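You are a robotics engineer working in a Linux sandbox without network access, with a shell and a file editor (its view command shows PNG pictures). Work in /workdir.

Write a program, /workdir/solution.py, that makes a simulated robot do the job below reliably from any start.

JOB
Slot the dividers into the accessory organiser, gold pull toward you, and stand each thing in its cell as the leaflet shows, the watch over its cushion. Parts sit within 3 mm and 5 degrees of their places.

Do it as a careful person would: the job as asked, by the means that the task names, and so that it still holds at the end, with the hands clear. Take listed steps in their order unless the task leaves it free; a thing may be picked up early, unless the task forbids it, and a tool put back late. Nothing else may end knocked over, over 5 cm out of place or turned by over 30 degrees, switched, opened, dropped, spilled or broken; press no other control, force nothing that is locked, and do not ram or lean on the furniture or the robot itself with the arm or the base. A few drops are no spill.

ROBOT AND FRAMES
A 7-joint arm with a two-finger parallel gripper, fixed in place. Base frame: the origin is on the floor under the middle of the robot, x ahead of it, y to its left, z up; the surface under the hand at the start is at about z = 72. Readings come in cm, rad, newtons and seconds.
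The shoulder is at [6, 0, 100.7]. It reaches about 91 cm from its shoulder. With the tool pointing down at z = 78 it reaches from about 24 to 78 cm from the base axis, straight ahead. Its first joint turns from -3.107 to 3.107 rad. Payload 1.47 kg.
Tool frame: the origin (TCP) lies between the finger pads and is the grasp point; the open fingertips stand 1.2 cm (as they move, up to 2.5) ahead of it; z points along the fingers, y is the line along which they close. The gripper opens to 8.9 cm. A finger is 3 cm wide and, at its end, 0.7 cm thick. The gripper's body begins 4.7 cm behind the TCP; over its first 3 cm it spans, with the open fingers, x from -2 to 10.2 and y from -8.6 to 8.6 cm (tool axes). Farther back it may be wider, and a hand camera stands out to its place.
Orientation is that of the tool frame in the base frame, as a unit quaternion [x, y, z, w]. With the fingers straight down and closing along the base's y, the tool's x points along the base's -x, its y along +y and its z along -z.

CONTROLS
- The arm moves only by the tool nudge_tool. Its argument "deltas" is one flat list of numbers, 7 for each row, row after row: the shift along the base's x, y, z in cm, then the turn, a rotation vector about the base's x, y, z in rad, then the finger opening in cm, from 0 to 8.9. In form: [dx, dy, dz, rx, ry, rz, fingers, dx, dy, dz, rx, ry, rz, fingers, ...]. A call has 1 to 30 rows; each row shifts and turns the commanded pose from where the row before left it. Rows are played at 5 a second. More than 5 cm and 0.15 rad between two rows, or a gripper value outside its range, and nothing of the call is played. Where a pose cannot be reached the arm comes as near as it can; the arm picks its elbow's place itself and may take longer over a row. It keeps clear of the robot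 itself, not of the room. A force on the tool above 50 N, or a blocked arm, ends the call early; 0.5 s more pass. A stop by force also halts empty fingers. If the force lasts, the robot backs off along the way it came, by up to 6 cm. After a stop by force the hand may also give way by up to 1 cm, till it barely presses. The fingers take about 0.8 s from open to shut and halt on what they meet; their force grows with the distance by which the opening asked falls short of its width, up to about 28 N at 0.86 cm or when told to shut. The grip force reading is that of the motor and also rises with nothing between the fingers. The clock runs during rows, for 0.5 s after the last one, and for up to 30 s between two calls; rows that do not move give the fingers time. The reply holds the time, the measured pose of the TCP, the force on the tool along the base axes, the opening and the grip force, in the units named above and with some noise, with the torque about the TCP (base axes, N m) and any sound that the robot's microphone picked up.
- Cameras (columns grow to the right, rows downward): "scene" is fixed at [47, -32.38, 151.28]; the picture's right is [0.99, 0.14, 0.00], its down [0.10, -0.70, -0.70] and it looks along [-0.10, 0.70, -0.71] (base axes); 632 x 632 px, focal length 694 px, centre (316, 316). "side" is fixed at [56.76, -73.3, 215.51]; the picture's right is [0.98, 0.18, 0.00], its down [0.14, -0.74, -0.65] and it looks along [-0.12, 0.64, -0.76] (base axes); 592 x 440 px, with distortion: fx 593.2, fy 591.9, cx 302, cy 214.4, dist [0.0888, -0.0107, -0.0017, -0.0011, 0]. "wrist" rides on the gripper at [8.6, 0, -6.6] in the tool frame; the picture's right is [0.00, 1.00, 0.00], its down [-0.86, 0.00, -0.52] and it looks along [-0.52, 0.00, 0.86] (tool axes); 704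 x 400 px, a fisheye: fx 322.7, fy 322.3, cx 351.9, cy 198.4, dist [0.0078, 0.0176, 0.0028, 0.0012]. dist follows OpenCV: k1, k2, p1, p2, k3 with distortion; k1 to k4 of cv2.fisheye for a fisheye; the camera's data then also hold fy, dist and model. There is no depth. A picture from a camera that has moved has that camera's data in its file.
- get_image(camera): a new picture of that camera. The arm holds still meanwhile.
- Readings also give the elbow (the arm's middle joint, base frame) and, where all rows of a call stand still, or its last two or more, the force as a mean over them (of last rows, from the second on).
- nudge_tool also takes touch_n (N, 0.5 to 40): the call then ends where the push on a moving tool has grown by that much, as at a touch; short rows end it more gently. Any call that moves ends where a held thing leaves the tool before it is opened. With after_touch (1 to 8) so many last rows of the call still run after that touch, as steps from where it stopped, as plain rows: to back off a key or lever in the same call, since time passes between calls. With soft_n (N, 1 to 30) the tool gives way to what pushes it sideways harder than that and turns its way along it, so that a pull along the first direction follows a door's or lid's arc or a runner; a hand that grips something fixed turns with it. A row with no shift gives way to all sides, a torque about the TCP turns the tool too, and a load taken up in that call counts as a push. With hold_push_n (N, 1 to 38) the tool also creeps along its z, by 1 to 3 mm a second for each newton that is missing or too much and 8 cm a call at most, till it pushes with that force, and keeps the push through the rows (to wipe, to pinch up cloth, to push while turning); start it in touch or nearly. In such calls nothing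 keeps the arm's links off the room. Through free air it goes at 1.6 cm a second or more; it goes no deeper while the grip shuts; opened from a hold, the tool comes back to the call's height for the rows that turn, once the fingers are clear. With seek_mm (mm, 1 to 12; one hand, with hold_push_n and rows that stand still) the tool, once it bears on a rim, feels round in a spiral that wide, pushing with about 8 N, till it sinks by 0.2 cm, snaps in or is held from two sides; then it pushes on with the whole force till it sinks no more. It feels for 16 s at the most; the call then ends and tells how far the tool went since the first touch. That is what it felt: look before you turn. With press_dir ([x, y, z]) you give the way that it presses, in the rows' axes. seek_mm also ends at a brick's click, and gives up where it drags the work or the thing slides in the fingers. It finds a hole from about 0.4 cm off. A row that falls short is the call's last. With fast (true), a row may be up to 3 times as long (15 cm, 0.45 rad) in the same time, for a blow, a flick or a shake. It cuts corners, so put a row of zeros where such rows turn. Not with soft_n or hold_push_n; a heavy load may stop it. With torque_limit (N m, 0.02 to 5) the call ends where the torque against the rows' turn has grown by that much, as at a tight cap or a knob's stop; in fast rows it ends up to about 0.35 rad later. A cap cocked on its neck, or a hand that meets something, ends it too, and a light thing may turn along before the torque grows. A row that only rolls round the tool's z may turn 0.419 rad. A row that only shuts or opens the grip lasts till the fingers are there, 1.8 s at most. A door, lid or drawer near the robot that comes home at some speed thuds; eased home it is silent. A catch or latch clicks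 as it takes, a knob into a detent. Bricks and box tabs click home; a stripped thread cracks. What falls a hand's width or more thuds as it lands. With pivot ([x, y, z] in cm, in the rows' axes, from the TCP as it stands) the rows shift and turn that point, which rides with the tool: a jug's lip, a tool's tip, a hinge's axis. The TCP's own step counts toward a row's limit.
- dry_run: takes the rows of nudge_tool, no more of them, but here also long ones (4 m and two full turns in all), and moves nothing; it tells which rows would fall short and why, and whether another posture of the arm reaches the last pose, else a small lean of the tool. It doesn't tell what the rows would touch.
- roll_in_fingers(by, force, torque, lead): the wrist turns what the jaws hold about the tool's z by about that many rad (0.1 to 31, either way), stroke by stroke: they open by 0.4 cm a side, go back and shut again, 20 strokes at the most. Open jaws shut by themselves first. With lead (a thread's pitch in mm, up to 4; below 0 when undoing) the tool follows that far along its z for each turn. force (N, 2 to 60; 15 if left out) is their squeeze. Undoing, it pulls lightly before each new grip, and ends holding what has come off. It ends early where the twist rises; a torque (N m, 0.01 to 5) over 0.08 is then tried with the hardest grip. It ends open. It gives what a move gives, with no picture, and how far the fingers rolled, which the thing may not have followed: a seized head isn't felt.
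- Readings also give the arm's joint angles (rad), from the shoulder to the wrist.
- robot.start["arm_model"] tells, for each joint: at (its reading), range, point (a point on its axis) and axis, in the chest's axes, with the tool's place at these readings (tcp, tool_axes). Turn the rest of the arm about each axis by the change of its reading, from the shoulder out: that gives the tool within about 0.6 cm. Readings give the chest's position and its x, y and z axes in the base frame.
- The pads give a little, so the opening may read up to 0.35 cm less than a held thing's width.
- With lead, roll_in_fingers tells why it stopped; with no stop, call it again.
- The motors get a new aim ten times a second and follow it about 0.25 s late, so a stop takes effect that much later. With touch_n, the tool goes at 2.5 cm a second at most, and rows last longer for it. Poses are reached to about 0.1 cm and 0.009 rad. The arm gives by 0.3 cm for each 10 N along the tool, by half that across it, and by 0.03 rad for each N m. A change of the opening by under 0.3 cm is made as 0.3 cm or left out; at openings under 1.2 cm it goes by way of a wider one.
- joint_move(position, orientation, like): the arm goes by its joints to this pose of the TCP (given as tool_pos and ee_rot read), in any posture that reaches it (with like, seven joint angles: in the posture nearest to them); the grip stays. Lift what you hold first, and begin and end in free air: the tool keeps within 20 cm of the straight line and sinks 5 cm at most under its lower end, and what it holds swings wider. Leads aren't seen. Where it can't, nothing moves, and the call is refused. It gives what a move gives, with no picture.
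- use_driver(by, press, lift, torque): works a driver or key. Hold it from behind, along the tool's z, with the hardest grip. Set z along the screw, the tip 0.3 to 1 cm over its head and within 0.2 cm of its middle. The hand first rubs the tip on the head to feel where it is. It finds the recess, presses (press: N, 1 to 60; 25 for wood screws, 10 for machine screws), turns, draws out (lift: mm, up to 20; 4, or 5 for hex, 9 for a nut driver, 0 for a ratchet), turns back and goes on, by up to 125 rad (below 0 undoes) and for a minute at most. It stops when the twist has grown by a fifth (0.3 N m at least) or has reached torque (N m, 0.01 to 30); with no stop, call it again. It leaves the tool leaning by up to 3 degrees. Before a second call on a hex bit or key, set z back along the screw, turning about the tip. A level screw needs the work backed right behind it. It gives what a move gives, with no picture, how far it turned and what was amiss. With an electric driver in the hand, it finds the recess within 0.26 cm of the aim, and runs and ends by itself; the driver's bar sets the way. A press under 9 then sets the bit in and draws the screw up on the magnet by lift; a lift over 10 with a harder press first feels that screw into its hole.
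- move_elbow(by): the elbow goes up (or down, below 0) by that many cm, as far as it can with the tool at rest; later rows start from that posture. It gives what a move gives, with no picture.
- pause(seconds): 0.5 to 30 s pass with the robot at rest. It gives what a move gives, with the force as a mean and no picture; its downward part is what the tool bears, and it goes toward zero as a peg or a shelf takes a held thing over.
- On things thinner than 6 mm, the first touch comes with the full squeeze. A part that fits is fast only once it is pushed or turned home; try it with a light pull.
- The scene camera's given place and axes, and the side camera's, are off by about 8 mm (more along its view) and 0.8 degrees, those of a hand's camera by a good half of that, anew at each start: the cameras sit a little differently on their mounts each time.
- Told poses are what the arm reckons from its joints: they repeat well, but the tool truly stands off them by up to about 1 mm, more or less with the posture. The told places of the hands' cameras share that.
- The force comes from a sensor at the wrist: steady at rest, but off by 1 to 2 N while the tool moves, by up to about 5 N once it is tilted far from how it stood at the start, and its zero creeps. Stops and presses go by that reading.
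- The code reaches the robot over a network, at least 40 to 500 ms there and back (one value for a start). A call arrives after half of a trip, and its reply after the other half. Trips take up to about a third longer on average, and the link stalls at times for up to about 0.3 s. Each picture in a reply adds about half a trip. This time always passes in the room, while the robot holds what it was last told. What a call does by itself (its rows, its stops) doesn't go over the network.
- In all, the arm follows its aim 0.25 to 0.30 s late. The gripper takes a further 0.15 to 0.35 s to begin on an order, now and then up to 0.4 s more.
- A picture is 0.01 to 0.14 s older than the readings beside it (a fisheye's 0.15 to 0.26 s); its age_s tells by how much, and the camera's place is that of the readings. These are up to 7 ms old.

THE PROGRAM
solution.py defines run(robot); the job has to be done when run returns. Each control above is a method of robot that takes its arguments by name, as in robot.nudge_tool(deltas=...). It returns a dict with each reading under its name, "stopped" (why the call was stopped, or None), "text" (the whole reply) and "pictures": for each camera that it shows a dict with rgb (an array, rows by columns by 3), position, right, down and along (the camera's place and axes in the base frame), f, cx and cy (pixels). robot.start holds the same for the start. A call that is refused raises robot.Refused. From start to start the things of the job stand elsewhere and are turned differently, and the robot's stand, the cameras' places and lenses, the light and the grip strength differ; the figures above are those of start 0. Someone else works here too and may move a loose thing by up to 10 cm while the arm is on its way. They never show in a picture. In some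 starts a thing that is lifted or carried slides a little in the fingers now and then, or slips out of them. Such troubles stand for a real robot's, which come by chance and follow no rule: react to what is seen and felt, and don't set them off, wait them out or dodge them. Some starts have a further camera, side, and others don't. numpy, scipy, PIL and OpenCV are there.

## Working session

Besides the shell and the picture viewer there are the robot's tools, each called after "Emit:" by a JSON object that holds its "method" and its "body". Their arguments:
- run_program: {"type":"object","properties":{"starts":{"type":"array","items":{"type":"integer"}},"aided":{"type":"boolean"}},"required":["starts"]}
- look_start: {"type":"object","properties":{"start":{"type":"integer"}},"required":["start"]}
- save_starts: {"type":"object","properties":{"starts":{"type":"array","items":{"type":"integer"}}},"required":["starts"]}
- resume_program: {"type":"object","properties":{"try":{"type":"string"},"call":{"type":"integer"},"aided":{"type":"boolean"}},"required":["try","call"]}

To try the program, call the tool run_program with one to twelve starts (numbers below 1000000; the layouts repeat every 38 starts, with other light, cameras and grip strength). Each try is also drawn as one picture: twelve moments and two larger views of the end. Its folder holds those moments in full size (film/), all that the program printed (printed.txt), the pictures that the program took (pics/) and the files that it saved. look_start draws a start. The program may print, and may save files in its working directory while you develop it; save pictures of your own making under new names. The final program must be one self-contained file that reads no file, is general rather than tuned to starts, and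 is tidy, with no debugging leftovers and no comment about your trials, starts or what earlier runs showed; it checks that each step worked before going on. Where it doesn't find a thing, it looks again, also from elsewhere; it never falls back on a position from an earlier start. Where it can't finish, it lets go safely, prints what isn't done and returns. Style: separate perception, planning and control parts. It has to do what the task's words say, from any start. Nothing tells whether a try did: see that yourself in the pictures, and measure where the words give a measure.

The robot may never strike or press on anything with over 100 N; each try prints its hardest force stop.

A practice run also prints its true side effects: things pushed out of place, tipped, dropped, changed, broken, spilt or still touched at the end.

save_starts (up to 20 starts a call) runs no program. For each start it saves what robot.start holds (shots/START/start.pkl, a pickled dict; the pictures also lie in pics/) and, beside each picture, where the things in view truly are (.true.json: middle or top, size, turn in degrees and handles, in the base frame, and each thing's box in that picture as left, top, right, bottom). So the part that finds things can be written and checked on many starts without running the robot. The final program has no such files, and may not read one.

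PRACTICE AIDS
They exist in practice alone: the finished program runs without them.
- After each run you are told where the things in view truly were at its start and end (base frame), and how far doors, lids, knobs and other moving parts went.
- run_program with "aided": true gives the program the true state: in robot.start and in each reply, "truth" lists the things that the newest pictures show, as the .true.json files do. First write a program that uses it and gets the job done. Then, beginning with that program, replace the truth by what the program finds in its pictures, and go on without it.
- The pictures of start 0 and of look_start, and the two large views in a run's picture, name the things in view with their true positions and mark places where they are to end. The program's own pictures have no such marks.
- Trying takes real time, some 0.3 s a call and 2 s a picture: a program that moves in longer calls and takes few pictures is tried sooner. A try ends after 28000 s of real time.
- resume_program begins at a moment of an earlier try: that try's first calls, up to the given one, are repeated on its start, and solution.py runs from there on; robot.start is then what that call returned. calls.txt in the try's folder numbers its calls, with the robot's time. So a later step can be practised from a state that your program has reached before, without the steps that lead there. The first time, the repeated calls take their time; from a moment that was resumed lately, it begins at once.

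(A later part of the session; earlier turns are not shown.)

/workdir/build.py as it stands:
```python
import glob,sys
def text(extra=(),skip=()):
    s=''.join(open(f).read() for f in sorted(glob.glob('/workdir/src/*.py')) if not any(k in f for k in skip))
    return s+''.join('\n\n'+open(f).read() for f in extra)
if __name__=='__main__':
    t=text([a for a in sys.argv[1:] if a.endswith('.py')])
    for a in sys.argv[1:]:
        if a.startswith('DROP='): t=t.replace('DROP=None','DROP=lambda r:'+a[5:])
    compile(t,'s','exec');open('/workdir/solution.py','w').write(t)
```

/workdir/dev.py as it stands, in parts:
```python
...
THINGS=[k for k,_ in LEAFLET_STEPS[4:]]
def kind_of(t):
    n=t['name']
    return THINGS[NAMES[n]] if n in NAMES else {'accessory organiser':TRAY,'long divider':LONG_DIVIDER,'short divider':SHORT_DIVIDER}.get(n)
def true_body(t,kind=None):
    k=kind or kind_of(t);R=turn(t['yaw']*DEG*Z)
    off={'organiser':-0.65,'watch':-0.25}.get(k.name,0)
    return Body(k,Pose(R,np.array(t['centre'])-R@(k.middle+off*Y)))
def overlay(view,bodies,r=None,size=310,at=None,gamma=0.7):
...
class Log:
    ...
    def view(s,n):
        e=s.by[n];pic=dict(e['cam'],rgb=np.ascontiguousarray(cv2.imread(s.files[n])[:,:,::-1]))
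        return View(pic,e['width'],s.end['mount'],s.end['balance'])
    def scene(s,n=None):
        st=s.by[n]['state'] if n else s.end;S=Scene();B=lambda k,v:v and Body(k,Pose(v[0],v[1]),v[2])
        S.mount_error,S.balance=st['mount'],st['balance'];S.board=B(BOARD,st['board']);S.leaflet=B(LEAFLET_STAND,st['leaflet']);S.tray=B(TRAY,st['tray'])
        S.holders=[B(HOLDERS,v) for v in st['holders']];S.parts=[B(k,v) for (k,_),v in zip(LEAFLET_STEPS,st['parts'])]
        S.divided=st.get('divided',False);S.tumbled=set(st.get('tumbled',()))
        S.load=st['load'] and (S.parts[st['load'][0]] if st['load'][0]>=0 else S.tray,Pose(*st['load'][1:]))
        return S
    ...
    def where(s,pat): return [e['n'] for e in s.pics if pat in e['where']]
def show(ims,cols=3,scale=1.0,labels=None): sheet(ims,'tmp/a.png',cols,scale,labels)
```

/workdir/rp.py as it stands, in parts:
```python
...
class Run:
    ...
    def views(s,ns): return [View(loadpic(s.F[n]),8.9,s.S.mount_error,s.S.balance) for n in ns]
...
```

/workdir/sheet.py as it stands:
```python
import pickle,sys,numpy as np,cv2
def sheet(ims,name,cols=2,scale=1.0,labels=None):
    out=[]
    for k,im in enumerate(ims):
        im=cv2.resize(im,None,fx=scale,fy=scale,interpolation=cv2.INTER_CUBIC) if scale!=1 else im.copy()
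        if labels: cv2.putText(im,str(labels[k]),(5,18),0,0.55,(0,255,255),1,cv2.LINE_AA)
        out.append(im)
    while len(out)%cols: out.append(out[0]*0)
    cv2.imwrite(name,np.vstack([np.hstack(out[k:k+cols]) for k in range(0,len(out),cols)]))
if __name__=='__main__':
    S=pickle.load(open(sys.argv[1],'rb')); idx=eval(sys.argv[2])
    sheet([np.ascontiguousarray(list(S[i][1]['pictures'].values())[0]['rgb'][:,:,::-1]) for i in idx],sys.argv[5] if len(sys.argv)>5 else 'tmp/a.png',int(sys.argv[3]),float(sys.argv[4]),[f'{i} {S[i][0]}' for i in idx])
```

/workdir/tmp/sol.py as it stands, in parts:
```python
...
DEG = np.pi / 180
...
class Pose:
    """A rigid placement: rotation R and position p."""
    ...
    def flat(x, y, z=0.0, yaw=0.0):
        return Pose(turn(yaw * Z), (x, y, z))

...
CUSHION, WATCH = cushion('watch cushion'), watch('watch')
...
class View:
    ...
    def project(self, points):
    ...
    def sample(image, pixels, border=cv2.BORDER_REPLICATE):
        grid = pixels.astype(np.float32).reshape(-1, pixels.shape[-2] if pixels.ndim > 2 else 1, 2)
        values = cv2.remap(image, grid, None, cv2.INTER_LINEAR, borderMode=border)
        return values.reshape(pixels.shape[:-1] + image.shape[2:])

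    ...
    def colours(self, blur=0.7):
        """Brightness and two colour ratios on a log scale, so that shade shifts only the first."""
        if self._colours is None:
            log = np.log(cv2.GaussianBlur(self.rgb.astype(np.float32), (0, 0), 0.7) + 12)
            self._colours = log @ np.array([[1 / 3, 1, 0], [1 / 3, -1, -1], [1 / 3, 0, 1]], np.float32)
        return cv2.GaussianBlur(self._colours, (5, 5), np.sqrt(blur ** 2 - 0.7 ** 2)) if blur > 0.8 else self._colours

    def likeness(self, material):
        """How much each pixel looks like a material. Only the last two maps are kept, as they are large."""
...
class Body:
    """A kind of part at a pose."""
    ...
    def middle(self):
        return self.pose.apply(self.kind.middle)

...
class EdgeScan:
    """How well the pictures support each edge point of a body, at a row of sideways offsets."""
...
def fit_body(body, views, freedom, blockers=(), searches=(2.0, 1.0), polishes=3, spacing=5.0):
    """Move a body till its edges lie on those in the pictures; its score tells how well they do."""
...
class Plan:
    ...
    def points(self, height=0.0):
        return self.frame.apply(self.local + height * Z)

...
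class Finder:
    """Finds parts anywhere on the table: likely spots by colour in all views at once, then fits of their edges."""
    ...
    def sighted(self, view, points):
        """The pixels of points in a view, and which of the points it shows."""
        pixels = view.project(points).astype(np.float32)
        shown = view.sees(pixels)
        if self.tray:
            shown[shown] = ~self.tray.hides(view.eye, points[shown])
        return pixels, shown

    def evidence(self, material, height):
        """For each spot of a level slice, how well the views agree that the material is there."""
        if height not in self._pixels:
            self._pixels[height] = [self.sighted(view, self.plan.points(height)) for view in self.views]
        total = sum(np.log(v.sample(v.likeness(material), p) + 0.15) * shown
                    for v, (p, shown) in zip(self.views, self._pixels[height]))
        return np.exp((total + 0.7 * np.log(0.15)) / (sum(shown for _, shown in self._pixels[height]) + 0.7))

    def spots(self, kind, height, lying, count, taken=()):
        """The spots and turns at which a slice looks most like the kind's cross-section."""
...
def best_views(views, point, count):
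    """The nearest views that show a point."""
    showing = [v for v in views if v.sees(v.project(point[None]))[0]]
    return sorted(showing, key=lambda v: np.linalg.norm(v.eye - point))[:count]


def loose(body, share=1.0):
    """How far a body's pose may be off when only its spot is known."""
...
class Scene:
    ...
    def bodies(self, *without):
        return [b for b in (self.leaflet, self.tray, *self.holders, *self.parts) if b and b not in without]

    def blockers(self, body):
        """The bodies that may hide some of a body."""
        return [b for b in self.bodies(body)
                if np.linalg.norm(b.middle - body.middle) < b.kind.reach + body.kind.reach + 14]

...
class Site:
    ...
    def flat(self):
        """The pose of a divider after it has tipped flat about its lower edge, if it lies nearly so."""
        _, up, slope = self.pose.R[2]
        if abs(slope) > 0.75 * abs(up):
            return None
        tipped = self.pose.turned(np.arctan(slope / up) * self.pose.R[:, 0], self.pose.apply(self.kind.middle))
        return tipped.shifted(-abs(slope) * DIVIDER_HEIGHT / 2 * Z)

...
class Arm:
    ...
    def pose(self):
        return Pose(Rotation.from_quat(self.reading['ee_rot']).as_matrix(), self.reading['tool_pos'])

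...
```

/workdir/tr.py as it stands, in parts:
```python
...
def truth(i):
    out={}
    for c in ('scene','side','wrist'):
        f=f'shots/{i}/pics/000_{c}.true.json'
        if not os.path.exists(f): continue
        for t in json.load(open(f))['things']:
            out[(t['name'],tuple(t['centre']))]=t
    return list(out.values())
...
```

```bash
cd /workdir && cat src/b_kit.py | sed -n 1,130p; cat sreg.py; cat fp.py | head -40
```

```text
# ======================================================================================
# Catalogue: the kit's parts and where the leaflet puts them
# ======================================================================================

TABLE_HEIGHT = 72.0
BOARD_HALF = np.array([44.0, 16.5])
FELT_HALF = BOARD_HALF - 0.6
BOARD_THICKNESS = 0.9
TRAY_HALF = np.array([10.9, 9.7])
TRAY_WALL, TRAY_HEIGHT, TRAY_FLOOR = 0.6, 4.3, 1.3
CELL = np.array([7.0, 6.2])
DIVIDER_HEIGHT, DIVIDER_THICKNESS = 3.0, 0.4
LEAFLET_HALF_WIDTH, LEAFLET_LENGTH, LEAFLET_LEAN = 20.9, 30.7, 30 * DEG


@dataclass
class Mark:
    """A closed curve on a surface: a step in shade, or a thin line (ridge)."""
    path: np.ndarray
    ridge: bool = False
    weight: float = 1.0


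@dataclass
class Hold:
    """A way to grip: the stretch of an axis that the pads may bear on, and the width across it."""
    low: float
    high: float
    width: float
    axis: Pose = field(default_factory=Pose)  # its z is the gripped axis, its y the closing direction
    cost: float = 0.0
    pitches: range = range(-168, 181, 12)  # of the fingers against the axis, in degrees


def end_to_end(height, radius):
    """A hold on the foot and the top of a thing that lies on its side."""
    return Hold(-radius, radius, height, Pose(turn(np.pi / 2 * X), height / 2 * Z), 1.5, range(-24, 25, 24))


@dataclass(eq=False)
class Kind:
    name: str
    solids: list
    marks: list = field(default_factory=list)
    symmetry: int = 1  # turns about its axis that look alike; 0 for a round thing
    holds: list = field(default_factory=list)
    bore: float = 0.0  # radius of a hole along the axis
    coiled: bool = False
    drum: bool = False  # looks much the same either way up
    give: float = 0.15  # by how much less than its width a grip on it reads
    plate: bool = False
    streaks: list = field(default_factory=list)  # upright ones that tell which edge is up: middle and half length

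    def __post_init__(self):
        self.points = np.vstack([s.points for s in self.solids])
        self.height = self.points[:, 2].max()
        self.middle = np.array([0, 0, self.height / 2])
        self.reach = np.linalg.norm(self.points - self.middle, axis=1).max()
        self.pale = not self.plate and self.solids[0].material in ('white', 'grey')

    @cached_property
    def skin(self):
        return np.vstack([s.skin(max(0.4, self.reach / 25)) for s in self.solids])


def spiral(first, last, z):
    """One turn about the axis, from the +x side round to it, with a changing radius."""
    ring = circle(1, z, 48)
    ring[:, :2] *= np.linspace(first, last, len(ring))[:, None]
    return ring


def belt(name, material):
    buckle = np.array([(2.3, y, z) for y, z in ((-1.07, 0.35), (1.07, 0.35), (1.07, 3.6), (-1.07, 3.6))])
    return Kind(name, [Solid(np.vstack([spiral(2.11, 2.39, z) for z in (0, 4)]), material)],
                [Mark(spiral(2.11, 2.39, 4)), Mark(spiral(0.61, 0.89, 4)), Mark(buckle, True, 2.0)],
                1, [Hold(0.0, 4.0, 5.0), end_to_end(4.0, 2.1)], coiled=True, drum=True)


def varnish(name, material):
    return Kind(name, [lathe([(1.4, 0), (1.72, 0.24), (1.72, 2.85), (1.32, 3.4), (0.77, 3.82)], material),
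                       lathe([(0.77, 3.82), (0.66, 7.2)], 'black')],
                [], 0, [Hold(4.0, 7.2, 1.6), Hold(0.3, 2.9, 3.45), end_to_end(7.2, 0.6)])


def scent_bottle(name):
    return Kind(name, [square_column([(1.9, 0.47, 0), (1.9, 0.47, 4.5), (1.14, 0.47, 5.3)], 'amber'),
                       lathe([(1.07, 5.3), (1.07, 7.2)], 'gold')],
                [Mark(circle(1.07, 7.2))], 4, [Hold(0.3, 4.5, 3.8), end_to_end(7.2, 1.0)])


def cushion(name):
    return Kind(name, [lathe([(2.53, 0), (2.53, 3.2)], 'grey'), lathe([(1.9, 3.2), (1.9, 5.35), (1.5, 6)], 'grey')],
                [Mark(circle(2.53, 3.2)), Mark(circle(1.5, 6))], 0,
                [Hold(3.3, 5.35, 3.8), Hold(0.3, 3.2, 5.05), end_to_end(6.0, 1.5)], give=0.4)


def ring_case(name, material):
    shell = square_column([(1.8, 0.72, 0), (2, 0.72, 0.3), (2, 0.72, 3.8), (1.65, 0.72, 4.6)], material)
    return Kind(name, [shell], [Mark(rounded_square(2.02, 0.72, 2.48), ridge=True)], 4,
                [Hold(0.3, 4.1, 4.0), end_to_end(4.6, 2.0)], drum=True)


def balm_pot(name):
    return Kind(name, [lathe([(2.15, 0), (2.35, 3.35), (2.35, 4.6)], 'green')],
                [Mark(circle(2.36, 3.35), ridge=True)], 0, [Hold(0.3, 4.6, 4.7), end_to_end(4.6, 2.1)], drum=True)


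def watch(name):
    return Kind(name, [lathe([(2.42, 0), (2.42, 1.8)], 'gold'), box((-0.95, 0.95), (-2.88, -2.3), (0, 1.8), 'gold')],
                [Mark(circle(2.28, 1.8), True, 0.5)], 1, [Hold(0.2, 1.8, 4.9), end_to_end(1.8, 2.4)],
                bore=2.15, drum=True, streaks=[(np.array([0, -2.9, 1.2]), 0.14)])  # its minute hand


def divider(name, material, half, notch_at, notches_up):
    y = (-DIVIDER_THICKNESS / 2, DIVIDER_THICKNESS / 2)
    low, high = (0, DIVIDER_HEIGHT / 2), (DIVIDER_HEIGHT / 2, DIVIDER_HEIGHT)
    whole, cut = (low, high) if notches_up else (high, low)
    near, far = notch_at - 0.27, notch_at + 0.27
    solids = [box((-half, half), y, whole, material)]
    solids += [box(x, y, cut, material) for x in ((-half, -far), (-near, near), (far, half))]
    holds = [Hold(0.3, DIVIDER_HEIGHT, DIVIDER_THICKNESS, Pose(p=x * X), 0.25 * abs(x))
             for x in (0, 1.2, -1.2, 6.2, -6.2, 7.5, -7.5)]
    notches = [(np.array([x, side, np.mean(cut)]), 0.3) for x in (-notch_at, notch_at) for side in y]
    return Kind(name, solids, [], 2, holds, plate=True, streaks=notches)


def organiser():
from rp import *
from tr import truth
for st in sys.argv[1:]:
    R=Run(st);S=R.S;t0=time.process_time();S.search(R.views(R.N[:12]));T=truth(int(st)%38);out=[]
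    for b in [S.tray]+S.parts:
        if b is None: out.append('LOST');continue
        d=min([np.linalg.norm(true_body(t).middle-b.middle) for t in T if kind_of(t) is b.kind],default=-1)
        out.append(f'{b.score:.2f}'+(f'(d{d:.1f} t{b.pose.tilt/DEG:.0f})' if abs(d)>0.45 else ''))
    print(st,' '.join(out),round(time.process_time()-t0),flush=True)
"""true score and best false score (true one left as unknown) for each thing"""
from rp import *
from tr import truth
for st in sys.argv[1:]:
    R=Run(st);S=R.S;V=R.views(R.N[:12]);T={kind_of(t):true_body(t) for t in truth(int(st)%38) if kind_of(t)};F=Finder(V,S.board);out=[]
    for k in THINGS:
        a=b=-1
        for s in F.spots(k,0.6,False,4,[S.leaflet]):
            f=F.fit_at(k,s,F.level_under(s.pose.p),[S.leaflet])
            d=np.linalg.norm(f.middle-T[k].middle)
            if d<1: a=max(a,f.score)
            elif d>3.5: b=max(b,f.score)
        out.append(f'{k.name.split()[0]} {a:.2f}/{b:.2f}')
    print(st,' '.join(out),flush=True)
```

```bash
cd /workdir && cat rp.py tr.py; sed -n 110,183p src/c_view.py; sed -n 176,194p src/b_kit.py; cat src/d_fit.py | sed -n 1,150p; nproc; free -g
```

```text
"""replay helpers for plain runs"""
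from dev import *
import json
def loadpic(f): return dict(json.load(open(f[:-3]+'json')),rgb=np.ascontiguousarray(cv2.imread(f)[:,:,::-1]))
class Run:
    def __init__(s,start):
        s.run=sorted(glob.glob(f'runs/*_start{start}'))[-1];s.F={int(os.path.basename(f).split('_')[0]):f for f in glob.glob(s.run+'/pics/*_wrist.png')};s.N=sorted(s.F)[1:]
        c=s.run+'/scene0.pkl';S=s.S=Scene();sh=np.array([6,0,100.7])
        if os.path.exists(c):
            S.mount_error,S.balance,b,l=pickle.load(open(c,'rb'));S.board=Body(BOARD,Pose(*b));S.leaflet=Body(LEAFLET_STAND,Pose(*l))
        else:
            S.board=find_board([View(loadpic(f)) for f in glob.glob(s.run+'/pics/000_s*.png')],sh,TABLE_HEIGHT)
            S.calibrate([View(loadpic(s.F[n]),8.9) for n in s.N[:12]],sh)
            pickle.dump((S.mount_error,S.balance,(S.board.pose.R,S.board.pose.p),(S.leaflet.pose.R,S.leaflet.pose.p)),open(c,'wb'))
    def views(s,ns): return [View(loadpic(s.F[n]),8.9,s.S.mount_error,s.S.balance) for n in ns]
    def aims(s):
        for n in s.N:
            j=json.load(open(s.F[n][:-3]+'json'));yield n,np.array(j['position']),np.array(j['along'])
    def filled(s,x,y,yaw):
        S=s.S;R=turn(yaw*DEG*Z);S.tray=Body(TRAY,Pose(R,np.array([x,y,72.9])+R@(0,0.65,0)))
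        S.parts=[Body(k,S.tray.pose@p) for k,p in LEAFLET_STEPS];S.divided=True;S.holders=[Body(HOLDERS,S.board.pose@Pose(p=(-28,0,0)))];return S
def line(b): return b and f'{b.kind.name} {b.score:.2f} seen {b.seen:.1f} {b.middle.round(1)} tilt {b.pose.tilt/DEG:.0f}'
import json,glob,numpy as np,os
def truth(i):
    out={}
    for c in ('scene','side','wrist'):
        f=f'shots/{i}/pics/000_{c}.true.json'
        if not os.path.exists(f): continue
        for t in json.load(open(f))['things']:
            out[(t['name'],tuple(t['centre']))]=t
    return list(out.values())
if __name__=='__main__':
  for i in range(40):
    T=truth(i)
    if not T: continue
    D=[t for t in T if 'divider' in t['name']]
    o=[t for t in T if t['name']=='accessory organiser'][0]
    B=[t for t in T if t['name']=='blue felt board']
    yaw=D[0]['yaw']
    a=np.radians(yaw); R=np.array([[np.cos(a),np.sin(a)],[-np.sin(a),np.cos(a)]])
    dm=np.mean([d['centre'][:2] for d in D],0)
    c=dm+R.T@np.array([28,-0.0])
    rel=lambda t:np.round(R@(np.array(t['centre'][:2])-c),1)
    print(i,len(T),'yaw',[d['yaw'] for d in D],rel(B[0]) if B else None,'robot',np.round(R@-c,1),'tray',rel(o),o['centre'][2],(o['yaw']-yaw+180)%360-180,o['tilt'],[(t['name'].split()[0],t['tilt']) for t in T if t['tilt']>2], set(t['name'] for t in T)-set(t['name'] for t in truth(0)))
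    @staticmethod
    def sample(image, pixels, border=cv2.BORDER_REPLICATE):
        grid = pixels.astype(np.float32).reshape(-1, pixels.shape[-2] if pixels.ndim > 2 else 1, 2)
        values = cv2.remap(image, grid, None, cv2.INTER_LINEAR, borderMode=border)
        return values.reshape(pixels.shape[:-1] + image.shape[2:])

    def sees(self, pixels):
        return self.sample(self.valid, pixels, cv2.BORDER_CONSTANT) > 0

    def colours(self, blur=0.7):
        """Brightness and two colour ratios on a log scale, so that shade shifts only the first."""
        if self._colours is None:
            log = np.log(cv2.GaussianBlur(self.rgb.astype(np.float32), (0, 0), 0.7) + 12)
            self._colours = log @ np.array([[1 / 3, 1, 0], [1 / 3, -1, -1], [1 / 3, 0, 1]], np.float32)
        return cv2.GaussianBlur(self._colours, (5, 5), np.sqrt(blur ** 2 - 0.7 ** 2)) if blur > 0.8 else self._colours

    def likeness(self, material):
        """How much each pixel looks like a material. Only the last two maps are kept, as they are large."""
        if self._bins is None:
            bins = np.rint((self.colours() - self.balance - COLOUR_ORIGIN) / COLOUR_PITCH).astype(int)
            self._bins = np.ravel_multi_index(bins.transpose(2, 0, 1), COLOUR_BINS, 'clip').astype(np.int32)
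        if material not in self._maps:
            self._maps = dict(list(self._maps.items())[-1:])
            self._maps[material] = likeness_tables()[material][self._bins].astype(np.float32)
        return self._maps[material]


def match_features(views):
    """Ray pairs of the same spots in different hand pictures: (view i, view j, ray i, ray j)."""
    sift = cv2.SIFT_create(2000, contrastThreshold=0.012, enable_precise_upscale=True)
    features = []
    for view in views:
        grey = np.sqrt(cv2.cvtColor(view.rgb, cv2.COLOR_RGB2GRAY) * 255.0).astype(np.uint8)
        keys, text = sift.detectAndCompute(grey, cv2.erode(view.valid, np.ones((15, 15), np.uint8)))
        features.append((view.directions(np.array([k.pt for k in keys])), unit(np.sqrt(text))))
    pairs = []
    for i, j in itertools.combinations(range(len(views)), 2):
        if np.linalg.norm(views[i].eye - views[j].eye) < 3:
            continue
        likeness = features[i][1] @ features[j][1].T
        best = likeness.argmax(1)
        second, first = np.partition(likeness, -2, axis=1)[:, -2:].T
        good = (likeness.argmax(0)[best] == np.arange(len(best))) & (1 - first < 0.64 * (1 - second))
        pairs.append(np.column_stack([np.tile([i, j], (good.sum(), 1)), features[i][0][good],
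                                      features[j][0][best[good]]]))
    return np.vstack(pairs)


def intersect_rays(views, pairs, error):
    """For each ray pair under a mount error: its miss in pixels, its crossing and the lesser range."""
    cameras = [v.told @ Pose(turn(error[3:]), error[:3]) for v in views]
    R, p = np.array([c.R for c in cameras]), np.array([c.p for c in cameras])
    i, j = pairs[:, 0].astype(int), pairs[:, 1].astype(int)
    a, b = np.einsum('nij,nj->ni', R[i], pairs[:, 2:5]), np.einsum('nij,nj->ni', R[j], pairs[:, 5:8])
    base = p[j] - p[i]
    lever = np.sqrt((np.cross(base, a) ** 2).sum(1) + (np.cross(base, b) ** 2).sum(1))
    miss = (np.cross(a, b) * base).sum(1) / lever * views[0].focal[0]
    cosine, along_a, along_b = (a * b).sum(1), (a * base).sum(1), (b * base).sum(1)
    range_a = (along_a - cosine * along_b) / (1 - cosine ** 2 + 1e-9)
    range_b = (cosine * along_a - along_b) / (1 - cosine ** 2 + 1e-9)
    return miss, p[i] + a * range_a[:, None], np.minimum(range_a, range_b)


def calibrate_mount(views):
    """How the hand camera sits on its mount, and the cloud of spots that this was found from."""
    pairs, error = match_features(views), np.zeros(6)
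    spread = np.array([0.5, 0.5, 0.6, 0.01, 0.01, 0.01])
    miss, _, distance = intersect_rays(views, pairs, error)
    pairs = pairs[(np.abs(miss) < 15) & (distance > 8)]
    for scale in (3.0, 1.0, 0.4):
        error = least_squares(lambda e: np.r_[intersect_rays(views, pairs, e)[0], 0.2 * e / spread], error,
                              loss='cauchy', f_scale=scale, x_scale=spread).x
    miss, cloud, _ = intersect_rays(views, pairs, error)
    return error, cloud[np.abs(miss) < 0.7]
# Each material's colour against the felt's (see View.colours): the mean, and the lower triangle
# of the root of the covariance.
PALETTE = {
    'amber': ((0.13, 0.39, -0.75), (0.340, -0.017, 0.043, -0.018, -0.108, 0.126)),
    'black': ((-0.60, 0.13, -0.12), (0.337, -0.015, 0.063, -0.012, -0.005, 0.045)),
    'felt': ((0.00, 0.00, 0.00), (0.237, -0.002, 0.026, 0.001, -0.008, 0.023)),
    'gold': ((-0.07, 0.30, -0.72), (0.446, -0.008, 0.084, -0.004, -0.138, 0.086)),
    'green': ((0.43, -0.18, -0.32), (0.298, -0.015, 0.040, 0.003, 0.005, 0.027)),
    'grey': ((0.08, 0.10, -0.10), (0.365, -0.014, 0.033, 0.008, -0.016, 0.027)),
    'lining': ((0.20, 0.28, -0.14), (0.248, 0.001, 0.022, 0.001, -0.002, 0.020)),
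    'mahogany': ((-0.58, 0.49, -0.21), (0.377, -0.016, 0.106, -0.007, -0.041, 0.043)),
    'navy': ((-0.28, -0.03, 0.24), (0.356, 0.001, 0.059, -0.004, -0.056, 0.044)),
    'purple': ((-0.08, 0.40, 0.40), (0.331, -0.011, 0.074, 0.013, 0.104, 0.061)),
    'red': ((-0.25, 1.05, -0.07), (0.319, -0.028, 0.212, -0.023, 0.048, 0.092)),
    'rose': ((0.03, 0.47, -0.08), (0.369, -0.017, 0.038, 0.002, -0.002, 0.027)),
    'tan': ((-0.01, 0.47, -0.55), (0.320, -0.010, 0.037, 0.002, -0.046, 0.052)),
    'teal': ((-0.15, -0.50, -0.12), (0.313, -0.023, 0.186, 0.017, -0.024, 0.031)),
    'white': ((0.52, 0.12, -0.20), (0.380, -0.011, 0.030, 0.002, -0.012, 0.026)),
    'wood': ((0.43, 0.28, -0.42), (0.291, -0.024, 0.035, 0.026, -0.032, 0.037))}


@dataclass(eq=False)
class Body:
    """A kind of part at a pose."""
    kind: Kind
    pose: Pose
    score: float = 0.0
    seen: float = 0.0  # how many whole outlines the score rests on

    @property
    def middle(self):
        return self.pose.apply(self.kind.middle)

    @property
    def skin(self):
        return self.pose.apply(self.kind.skin)

    def hides(self, eye, points, grow=0.1):
        hidden = np.zeros(len(points), bool)
        sight = unit(points - eye)
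        offset = self.middle - eye
        near = np.linalg.norm(np.cross(sight, offset), axis=1) < self.kind.reach + grow
        if near.any():
            local_eye, local = self.pose.local(eye), self.pose.local(points[near])
            hidden[near] = np.any([s.crossed(local_eye, local, grow) for s in self.kind.solids], 0)
        return hidden


def outline(kind, eye, spacing):
    """The visible edges of a kind from an eye in its own frame.

    Gives points, tangents, each point's solid (-1 on a mark), whether it is a ridge, and a weight.
    The tangents of a solid's edge run so that tangent x line of sight points out of it.
    """
    rows = []
    for index, solid in enumerate(kind.solids):
        sight = unit(solid.points - eye)
        ahead = unit(unit(sight).mean(0))
        right = unit(np.cross(X if abs(ahead[0]) < 0.7 else Y, ahead))
        flat = sight @ np.stack([right, np.cross(ahead, right)], 1) / np.maximum(sight @ ahead, 0.05)[:, None]
        ring = cv2.convexHull(flat.astype(np.float32), returnPoints=False).ravel()
        lengths = np.linalg.norm(np.roll(sight[ring], -1, 0) - sight[ring], axis=1) + 1e-9
        points, tangents = resample(solid.points[ring], int(np.clip(lengths.sum() / spacing, 12, 160)), lengths)
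        keep = np.ones(len(points), bool)
        beside = points + 0.06 * unit(np.cross(tangents, points - eye))
        beyond = eye + 3 * (beside - eye)
        for other in kind.solids:
            if other is not solid:
                keep &= ~(other.crossed(eye, beyond) if other.material == solid.material
                          else other.crossed(eye, beside))
        rows.append(np.column_stack([points, tangents, np.tile([index, 0, 1], (len(points), 1))])[keep])
    if kind.bore and not 0 <= eye[2] <= kind.height:
        for z in (0, kind.height):
            ring = circle(kind.bore, z)[::-1 if eye[2] < 0 else 1]
            count = int(np.clip(2 * np.pi * kind.bore / np.linalg.norm(eye) / spacing, 12, 120))
            points, tangents = resample(ring, count)
            through = eye + (points - eye) * (kind.height - z - eye[2]) / (z - eye[2])
            keep = np.linalg.norm(through[:, :2], axis=1) < kind.bore
            rows.append(np.column_stack([points, tangents, np.tile([0, 0, 1], (len(points), 1))])[keep])
    for mark in kind.marks:
        length = np.linalg.norm(np.roll(mark.path, -1, 0) - mark.path, axis=1).sum()
        count = int(np.clip(length / np.linalg.norm(mark.path[0] - eye) / spacing, 8, 120))
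        points, tangents = resample(mark.path, count)
        front = points + 0.3 * unit(eye - points)
        keep = ~np.any([s.crossed(eye, front, -0.02) for s in kind.solids], 0)
        if not mark.ridge:
            across = 0.12 * unit(np.cross(tangents, points - eye))
            for side in (-1, 1):
                keep &= np.any([s.crossed(eye, eye + 3 * (points + side * across - eye)) for s in kind.solids], 0)
        rows.append(np.column_stack([points, tangents, np.tile([-1, mark.ridge, mark.weight], (count, 1))])[keep])
    table = np.vstack(rows)
    return table[:, :3], table[:, 3:6], table[:, 6].astype(int), table[:, 7] > 0, table[:, 8]


class EdgeScan:
    """How well the pictures support each edge point of a body, at a row of sideways offsets."""

    CONTRAST = np.array([1.0, 1.6, 1.6], np.float32)

    def __init__(self, body, views, blockers, step, span, spacing):
        self.step, self.span = step, span
        self.seen = 0.0
        scans = [s for s in (self._scan(body, v, blockers, spacing) for v in views) if s is not None]
        self.count = sum(len(s[0]) for s in scans)
        if scans:
            self.support, self.sharp, self.motion, self.weight, marked = (np.concatenate(c) for c in zip(*scans))
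            # Marks often do not show, so they can add to a score but hardly take from it.
            self.chance, self.whole = 0.15 * self.weight[marked].sum(), self.weight @ np.where(marked, 0.3, 1.0)

    def _scan(self, body, view, blockers, spacing):
        pose, kind = body.pose, body.kind
        if unit(body.middle - view.eye) @ view.camera.R[:, 2] < 0.2 and kind.reach < 10:
            return None
        points, tangents, solid, ridge, weight = outline(kind, pose.local(view.eye), spacing / view.focal[0])
        points, tangents = pose.apply(points), tangents @ pose.R.T
        pixels = view.project(points)
        keep = view.sees(pixels)
        for blocker in blockers:
            if keep.any():
                keep[keep] = ~blocker.hides(view.eye, points[keep] + 0.35 * unit(view.eye - points[keep]))
        if keep.sum() < 3:
            return None
        self.seen += keep.mean()
        points, tangents, pixels = points[keep], tangents[keep], pixels[keep]
        solid, ridge, weight = solid[keep], ridge[keep], weight[keep]
        slope = (view.project(points[:, None] + 0.01 * np.eye(3)) - pixels[:, None]) / 0.01
        along = unit(np.einsum('ni,nij->nj', tangents, slope))
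        normal = np.stack([along[:, 1], -along[:, 0]], 1)
        push = np.einsum('nij,nj->ni', slope, normal)
        motion = np.hstack([push, np.cross(points - body.middle, push)]) / self.step

        offsets = np.arange(-self.span - 3, self.span + 4) * self.step
        line = pixels[:, None] + offsets[:, None] * normal[:, None]
        image = view.colours(0.5 * self.step)
        colour = sum(view.sample(image, line + k * along[:, None]) for k in (-1.3, 0, 1.3)) / 3

        def at(values, shift):
            return values[:, 3 + shift:values.shape[1] - 3 + shift]
        shade = colour * self.CONTRAST
        jump = np.linalg.norm(at(shade, 1) - at(shade, -1), axis=2)
        inner, outer = at(shade, 0) - at(shade, -2), at(shade, 0) - at(shade, 2)
        streak = np.sqrt(np.maximum((inner * outer).sum(2), 0))
        sharp = np.where(ridge[:, None], streak, jump)
        around = ndimage.uniform_filter1d(sharp, 7, axis=1)
        support = np.clip(sharp - 0.5 * around, 0, None)
        support = support / (support + 0.06)
        # Sunlight washes the colour out of the things' glossy tops, so there it cannot speak against an edge.
        glare = np.clip((at(colour, -2)[..., 0] - view.balance[0] - 0.5) / 0.25, 0, 0.85) * (kind.reach < 6)
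        for index in np.unique(solid[solid >= 0]):
            rows = solid == index
            if kind.solids[index].material:
                like = view.sample(view.likeness(kind.solids[index].material), line[rows])
                inside, outside = (at(like, -2) + at(like, -3)) / 2, (at(like, 2) + at(like, 3)) / 2
                support[rows] *= (0.25 + 0.75 * np.maximum(inside, glare[rows])) * (1 - 0.4 * outside)
                support[rows] += 0.35 * (inside - outside)
        return support, sharp, motion, weight, solid < 0

    def score(self, moves):
        """Mean support after each of several small moves (shift, turn about the middle)."""
        index = np.clip(np.rint(moves @ self.motion.T).astype(int) + self.span, 0, 2 * self.span)
        return (self.support[np.arange(self.count), index] @ self.weight - self.chance) / self.whole

    def search(self, freedom, random):
        """The best supported move, by narrowing random search. Columns of freedom are its spreads."""
        mean, spread = np.zeros(freedom.shape[1]), np.eye(freedom.shape[1])
        for count in (700, 300, 200, 150):
            tries = mean + random.standard_normal((count, len(mean))) @ spread
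            tries[0] = mean
            elite = tries[np.argsort(0.004 * (tries ** 2).sum(1) - self.score(tries @ freedom.T))[:count // 25 + 2]]
2
               total        used        free      shared  buff/cache   available
Mem:               3           0           3           0           0           3
Swap:              0           0           0
```

```bash
cd /workdir && cat > tmp/t223.py <<'E'
import sys;sys.path.insert(0,'/workdir')
from dev import *
L=Log('035_start223');N=[e['n'] for e in L.pics][:12];V=[L.view(n) for n in N];S=L.scene(L.pics[13]['n'])
T=Body(CUSHION,Pose.flat(36.1,12.7,72.9,0))
bl=S.bodies()
f=fit_body(T,V,loose(T),S.blockers(T),(1.5,1.0));print('true fit',f.score,f.seen,f.middle,f.pose.tilt/DEG)
F=Finder(V,S.board)
for s in F.spots(CUSHION,0.6,False,16,bl): print(round(s.strength,3),s.pose.p,np.linalg.norm(s.pose.p[:2]-T.pose.p[:2]).round(1))
ev=F.evidence('grey',0.6);P=F.plan.points(0.6);k=np.unravel_index(np.linalg.norm(P[...,:2]-T.pose.p[:2],axis=2).argmin(),ev.shape);print(ev[k])
ims=[overlay(v,[T],70,250) for v in best_views(V,T.middle,8)]
for v in best_views(V,T.middle,8): print(v.sample(v.colours(),v.project(T.middle[None])),v.sample(v.likeness('grey'),v.project(T.middle[None])))
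show(ims,4);a=cv2.imread('tmp/a.png');e=cv2.resize((np.clip(ev,0,1.15)*220).astype('u1')[::-1],(a.shape[1],int(a.shape[1]*ev.shape[0]/ev.shape[1])));cv2.imwrite('tmp/a.png',np.vstack([a,e[...,None].repeat(3,2)]))
E
python3 tmp/t223.py
```

```text
true fit 0.7041705046569637 7.102564102564102 [36.06 12.63 76.02] 0.6965403401891397
0.461 [52.61 37.36 73.47] 29.7
0.376 [61.95 29.17 73.47] 30.7
0.339 [51.77 24.07 73.47] 19.4
0.336 [56.   35.1  73.47] 30.0
0.316 [34.24 19.53 73.47] 7.1
0.289 [85.45  0.63 73.47] 50.8
0.267 [102.69  17.9   73.47] 66.8
0.266 [100.15  15.35  73.47] 64.1
0.265 [83.19 -1.64 73.47] 49.2
0.264 [104.95  20.16  73.47] 69.3
0.234 [80.93 -3.9  73.47] 47.8
0.233 [97.89 13.08 73.47] 61.8
0.231 [91.39  6.57 73.47] 55.6
0.228 [76.13 -8.72 73.47] 45.4
0.225 [40.19 12.46 73.47] 4.1
0.224 [94.78  9.97 73.47] 58.7
0.6053235736283078
[[ 4.85 -0.07  0.09]] [0.29]
[[ 4.5  -0.07  0.09]] [0.07]
[[ 4.65 -0.04  0.11]] [0.08]
[[ 4.43 -0.01  0.08]] [0.87]
[[ 4.63 -0.02  0.09]] [0.64]
[[ 4.87 -0.05  0.11]] [0.26]
[[ 4.33 -0.02  0.08]] [0.51]
```

View /workdir/tmp/a.png

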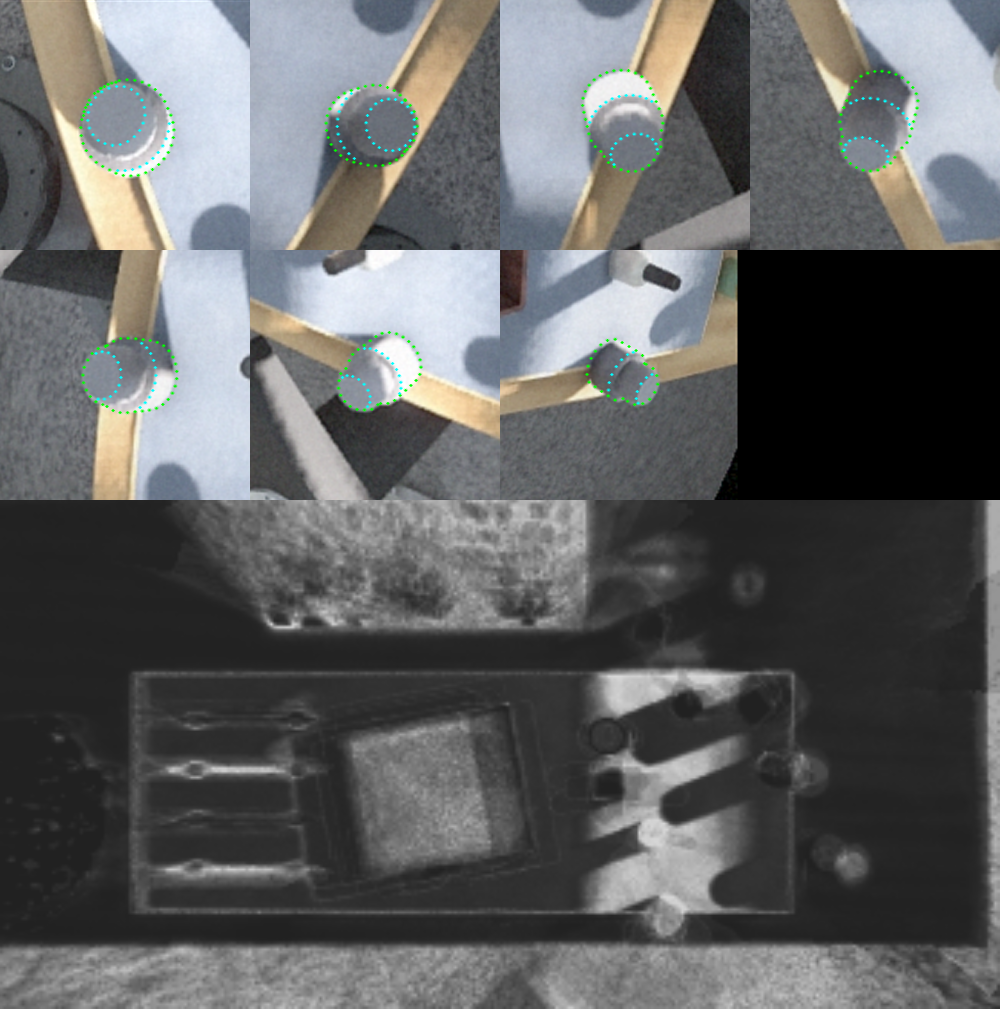

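```bash
cd /workdir && grep -n "def lathe" -A8 src/a_geometry.py; grep -n "def circle" -A6 src/a_geometry.py; cat > tmp/trim.py <<'E'
import sys;sys.path.insert(0,'/workdir')
from rp import *
from tr import truth
def rim_match(self, kind, level):
    rims = np.unique(np.column_stack([np.hypot(*kind.points.T[:2]), kind.points[:, 2]]).round(1), axis=0)
    steps = np.arange(-8, 9) * self.plan.pitch
    around, total = steps + 1j * steps[:, None], 0
    for radius, height in rims[rims[:,0]>1]:
        edges, count = 0, 1.0
        for view in self.views:
            pixels, shown = self.sighted(view, self.plan.points(level + height))
            colours = view.sample(view.colours(1.5), pixels) * EdgeScan.CONTRAST
            slope = cv2.Sobel(colours, -1, 1, 0) + 1j * cv2.Sobel(colours, -1, 0, 1)
            edges += shown * (slope ** 2).sum(2) / ((np.abs(slope) ** 2).sum(2) + C)
            count += shown
        ring = np.maximum(self.plan.pitch - np.abs(np.abs(around) - radius), 0) * np.exp(2j * np.angle(around))
        total += ndimage.correlate(edges / count, ring / np.abs(ring).sum()).real
    return total/len(rims)
C=0.2
for st in sys.argv[1:]:
    R=Run(st);S=R.S;V=R.views(R.N[:12]);T={kind_of(t):true_body(t) for t in truth(int(st)%38) if kind_of(t)};F=Finder(V,S.board);out=[];t0=time.time()
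    P=F.plan.points()
    for k in (CUSHION,THINGS[5],WATCH):
        if k not in T: continue
        m=np.maximum(rim_match(F,k,0),rim_match(F,k,-0.9))
        d=np.linalg.norm(P[...,:2]-T[k].middle[:2],axis=2);a=m[d<0.9].max();m2=m.copy();m2[d<3]=-1
        for o in T.values():
            if o.kind is not k and o.kind.reach<6: m2[np.linalg.norm(P[...,:2]-o.middle[:2],axis=2)<3.4]=-1
        pk=(m2==ndimage.maximum_filter(m2,15))&(m2>a)
        out.append(f'{k.name[:13]} {a:.2f}/{m2.max():.2f} rank {pk.sum()}')
    print(st,' | '.join(out),round(time.time()-t0,1),flush=True)
E
(OMP_NUM_THREADS=1 python3 tmp/trim.py 223 190 193 202 203 206 207 137 > tmp/d1.txt 2>&1 & OMP_NUM_THREADS=1 python3 tmp/trim.py 210 212 214 215 216 217 221 225 227 > tmp/d2.txt 2>&1; wait); cat tmp/d1.txt tmp/d2.txt
```

```text
153:def lathe(profile, material=None):
154-    """A round body from (radius, height) pairs."""
155-    return Solid(np.vstack([circle(r, z) for r, z in profile]), material)
156-
157-
158-def square_column(profile, material=None):
159-    """A body with rounded upright edges from (half width, corner radius, height) triples."""
160-    return Solid(np.vstack([rounded_square(*row) for row in profile]), material)
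161-
141:def circle(radius, z, count=32):
142-    a = np.arange(count) * 2 * np.pi / count
143-    return np.stack([radius * np.cos(a), radius * np.sin(a), np.full(count, float(z))], 1)
144-
145-
146-def rounded_square(half, corner, z, count=5):
147-    quarter = np.linspace(0, np.pi / 2, count)
223 watch cushion 0.34/0.16 rank 0 | white varnish 0.15/0.14 rank 0 | watch 0.60/0.37 rank 0 4.7
190 watch cushion 0.44/0.17 rank 0 | white varnish 0.17/0.11 rank 0 | watch 0.57/0.23 rank 0 4.2
193 watch cushion 0.43/0.17 rank 0 | white varnish 0.17/0.11 rank 0 | watch 0.68/0.22 rank 0 4.5
202 watch cushion 0.39/0.17 rank 0 | white varnish 0.18/0.11 rank 0 | watch 0.70/0.23 rank 0 4.5
203 watch cushion 0.40/0.18 rank 0 | white varnish 0.11/0.11 rank 1 | watch 0.49/0.23 rank 0 4.3
206 watch cushion 0.28/0.18 rank 0 | white varnish 0.23/0.11 rank 0 | watch 0.64/0.20 rank 0 4.2
207 watch cushion 0.38/0.18 rank 0 | white varnish 0.12/0.13 rank 1 | watch 0.54/0.21 rank 0 4.3
137 watch cushion 0.40/0.15 rank 0 | white varnish 0.20/0.12 rank 0 | watch 0.58/0.21 rank 0 4.2
210 watch cushion 0.44/0.17 rank 0 | white varnish 0.22/0.11 rank 0 | watch 0.69/0.21 rank 0 4.3
212 watch cushion 0.29/0.18 rank 0 | white varnish 0.13/0.11 rank 0 | watch 0.68/0.22 rank 0 4.3
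214 watch cushion 0.39/0.18 rank 0 | white varnish 0.20/0.13 rank 0 | watch 0.61/0.26 rank 0 4.3
215 watch cushion 0.38/0.17 rank 0 | white varnish 0.11/0.16 rank 10 | watch 0.69/0.25 rank 0 4.4
216 watch cushion 0.43/0.17 rank 0 | white varnish 0.18/0.11 rank 0 | watch 0.65/0.23 rank 0 4.4
217 watch cushion 0.32/0.18 rank 0 | white varnish 0.15/0.13 rank 0 | watch 0.52/0.25 rank 0 4.4
221 watch cushion 0.34/0.19 rank 0 | white varnish 0.21/0.12 rank 0 | watch 0.62/0.23 rank 0 4.3
225 watch cushion 0.43/0.17 rank 0 | white varnish 0.22/0.11 rank 0 | watch 0.63/0.24 rank 0 4.5
227 watch cushion 0.29/0.18 rank 0 | white varnish 0.11/0.12 rank 2 | watch 0.55/0.25 rank 0 4.1
```

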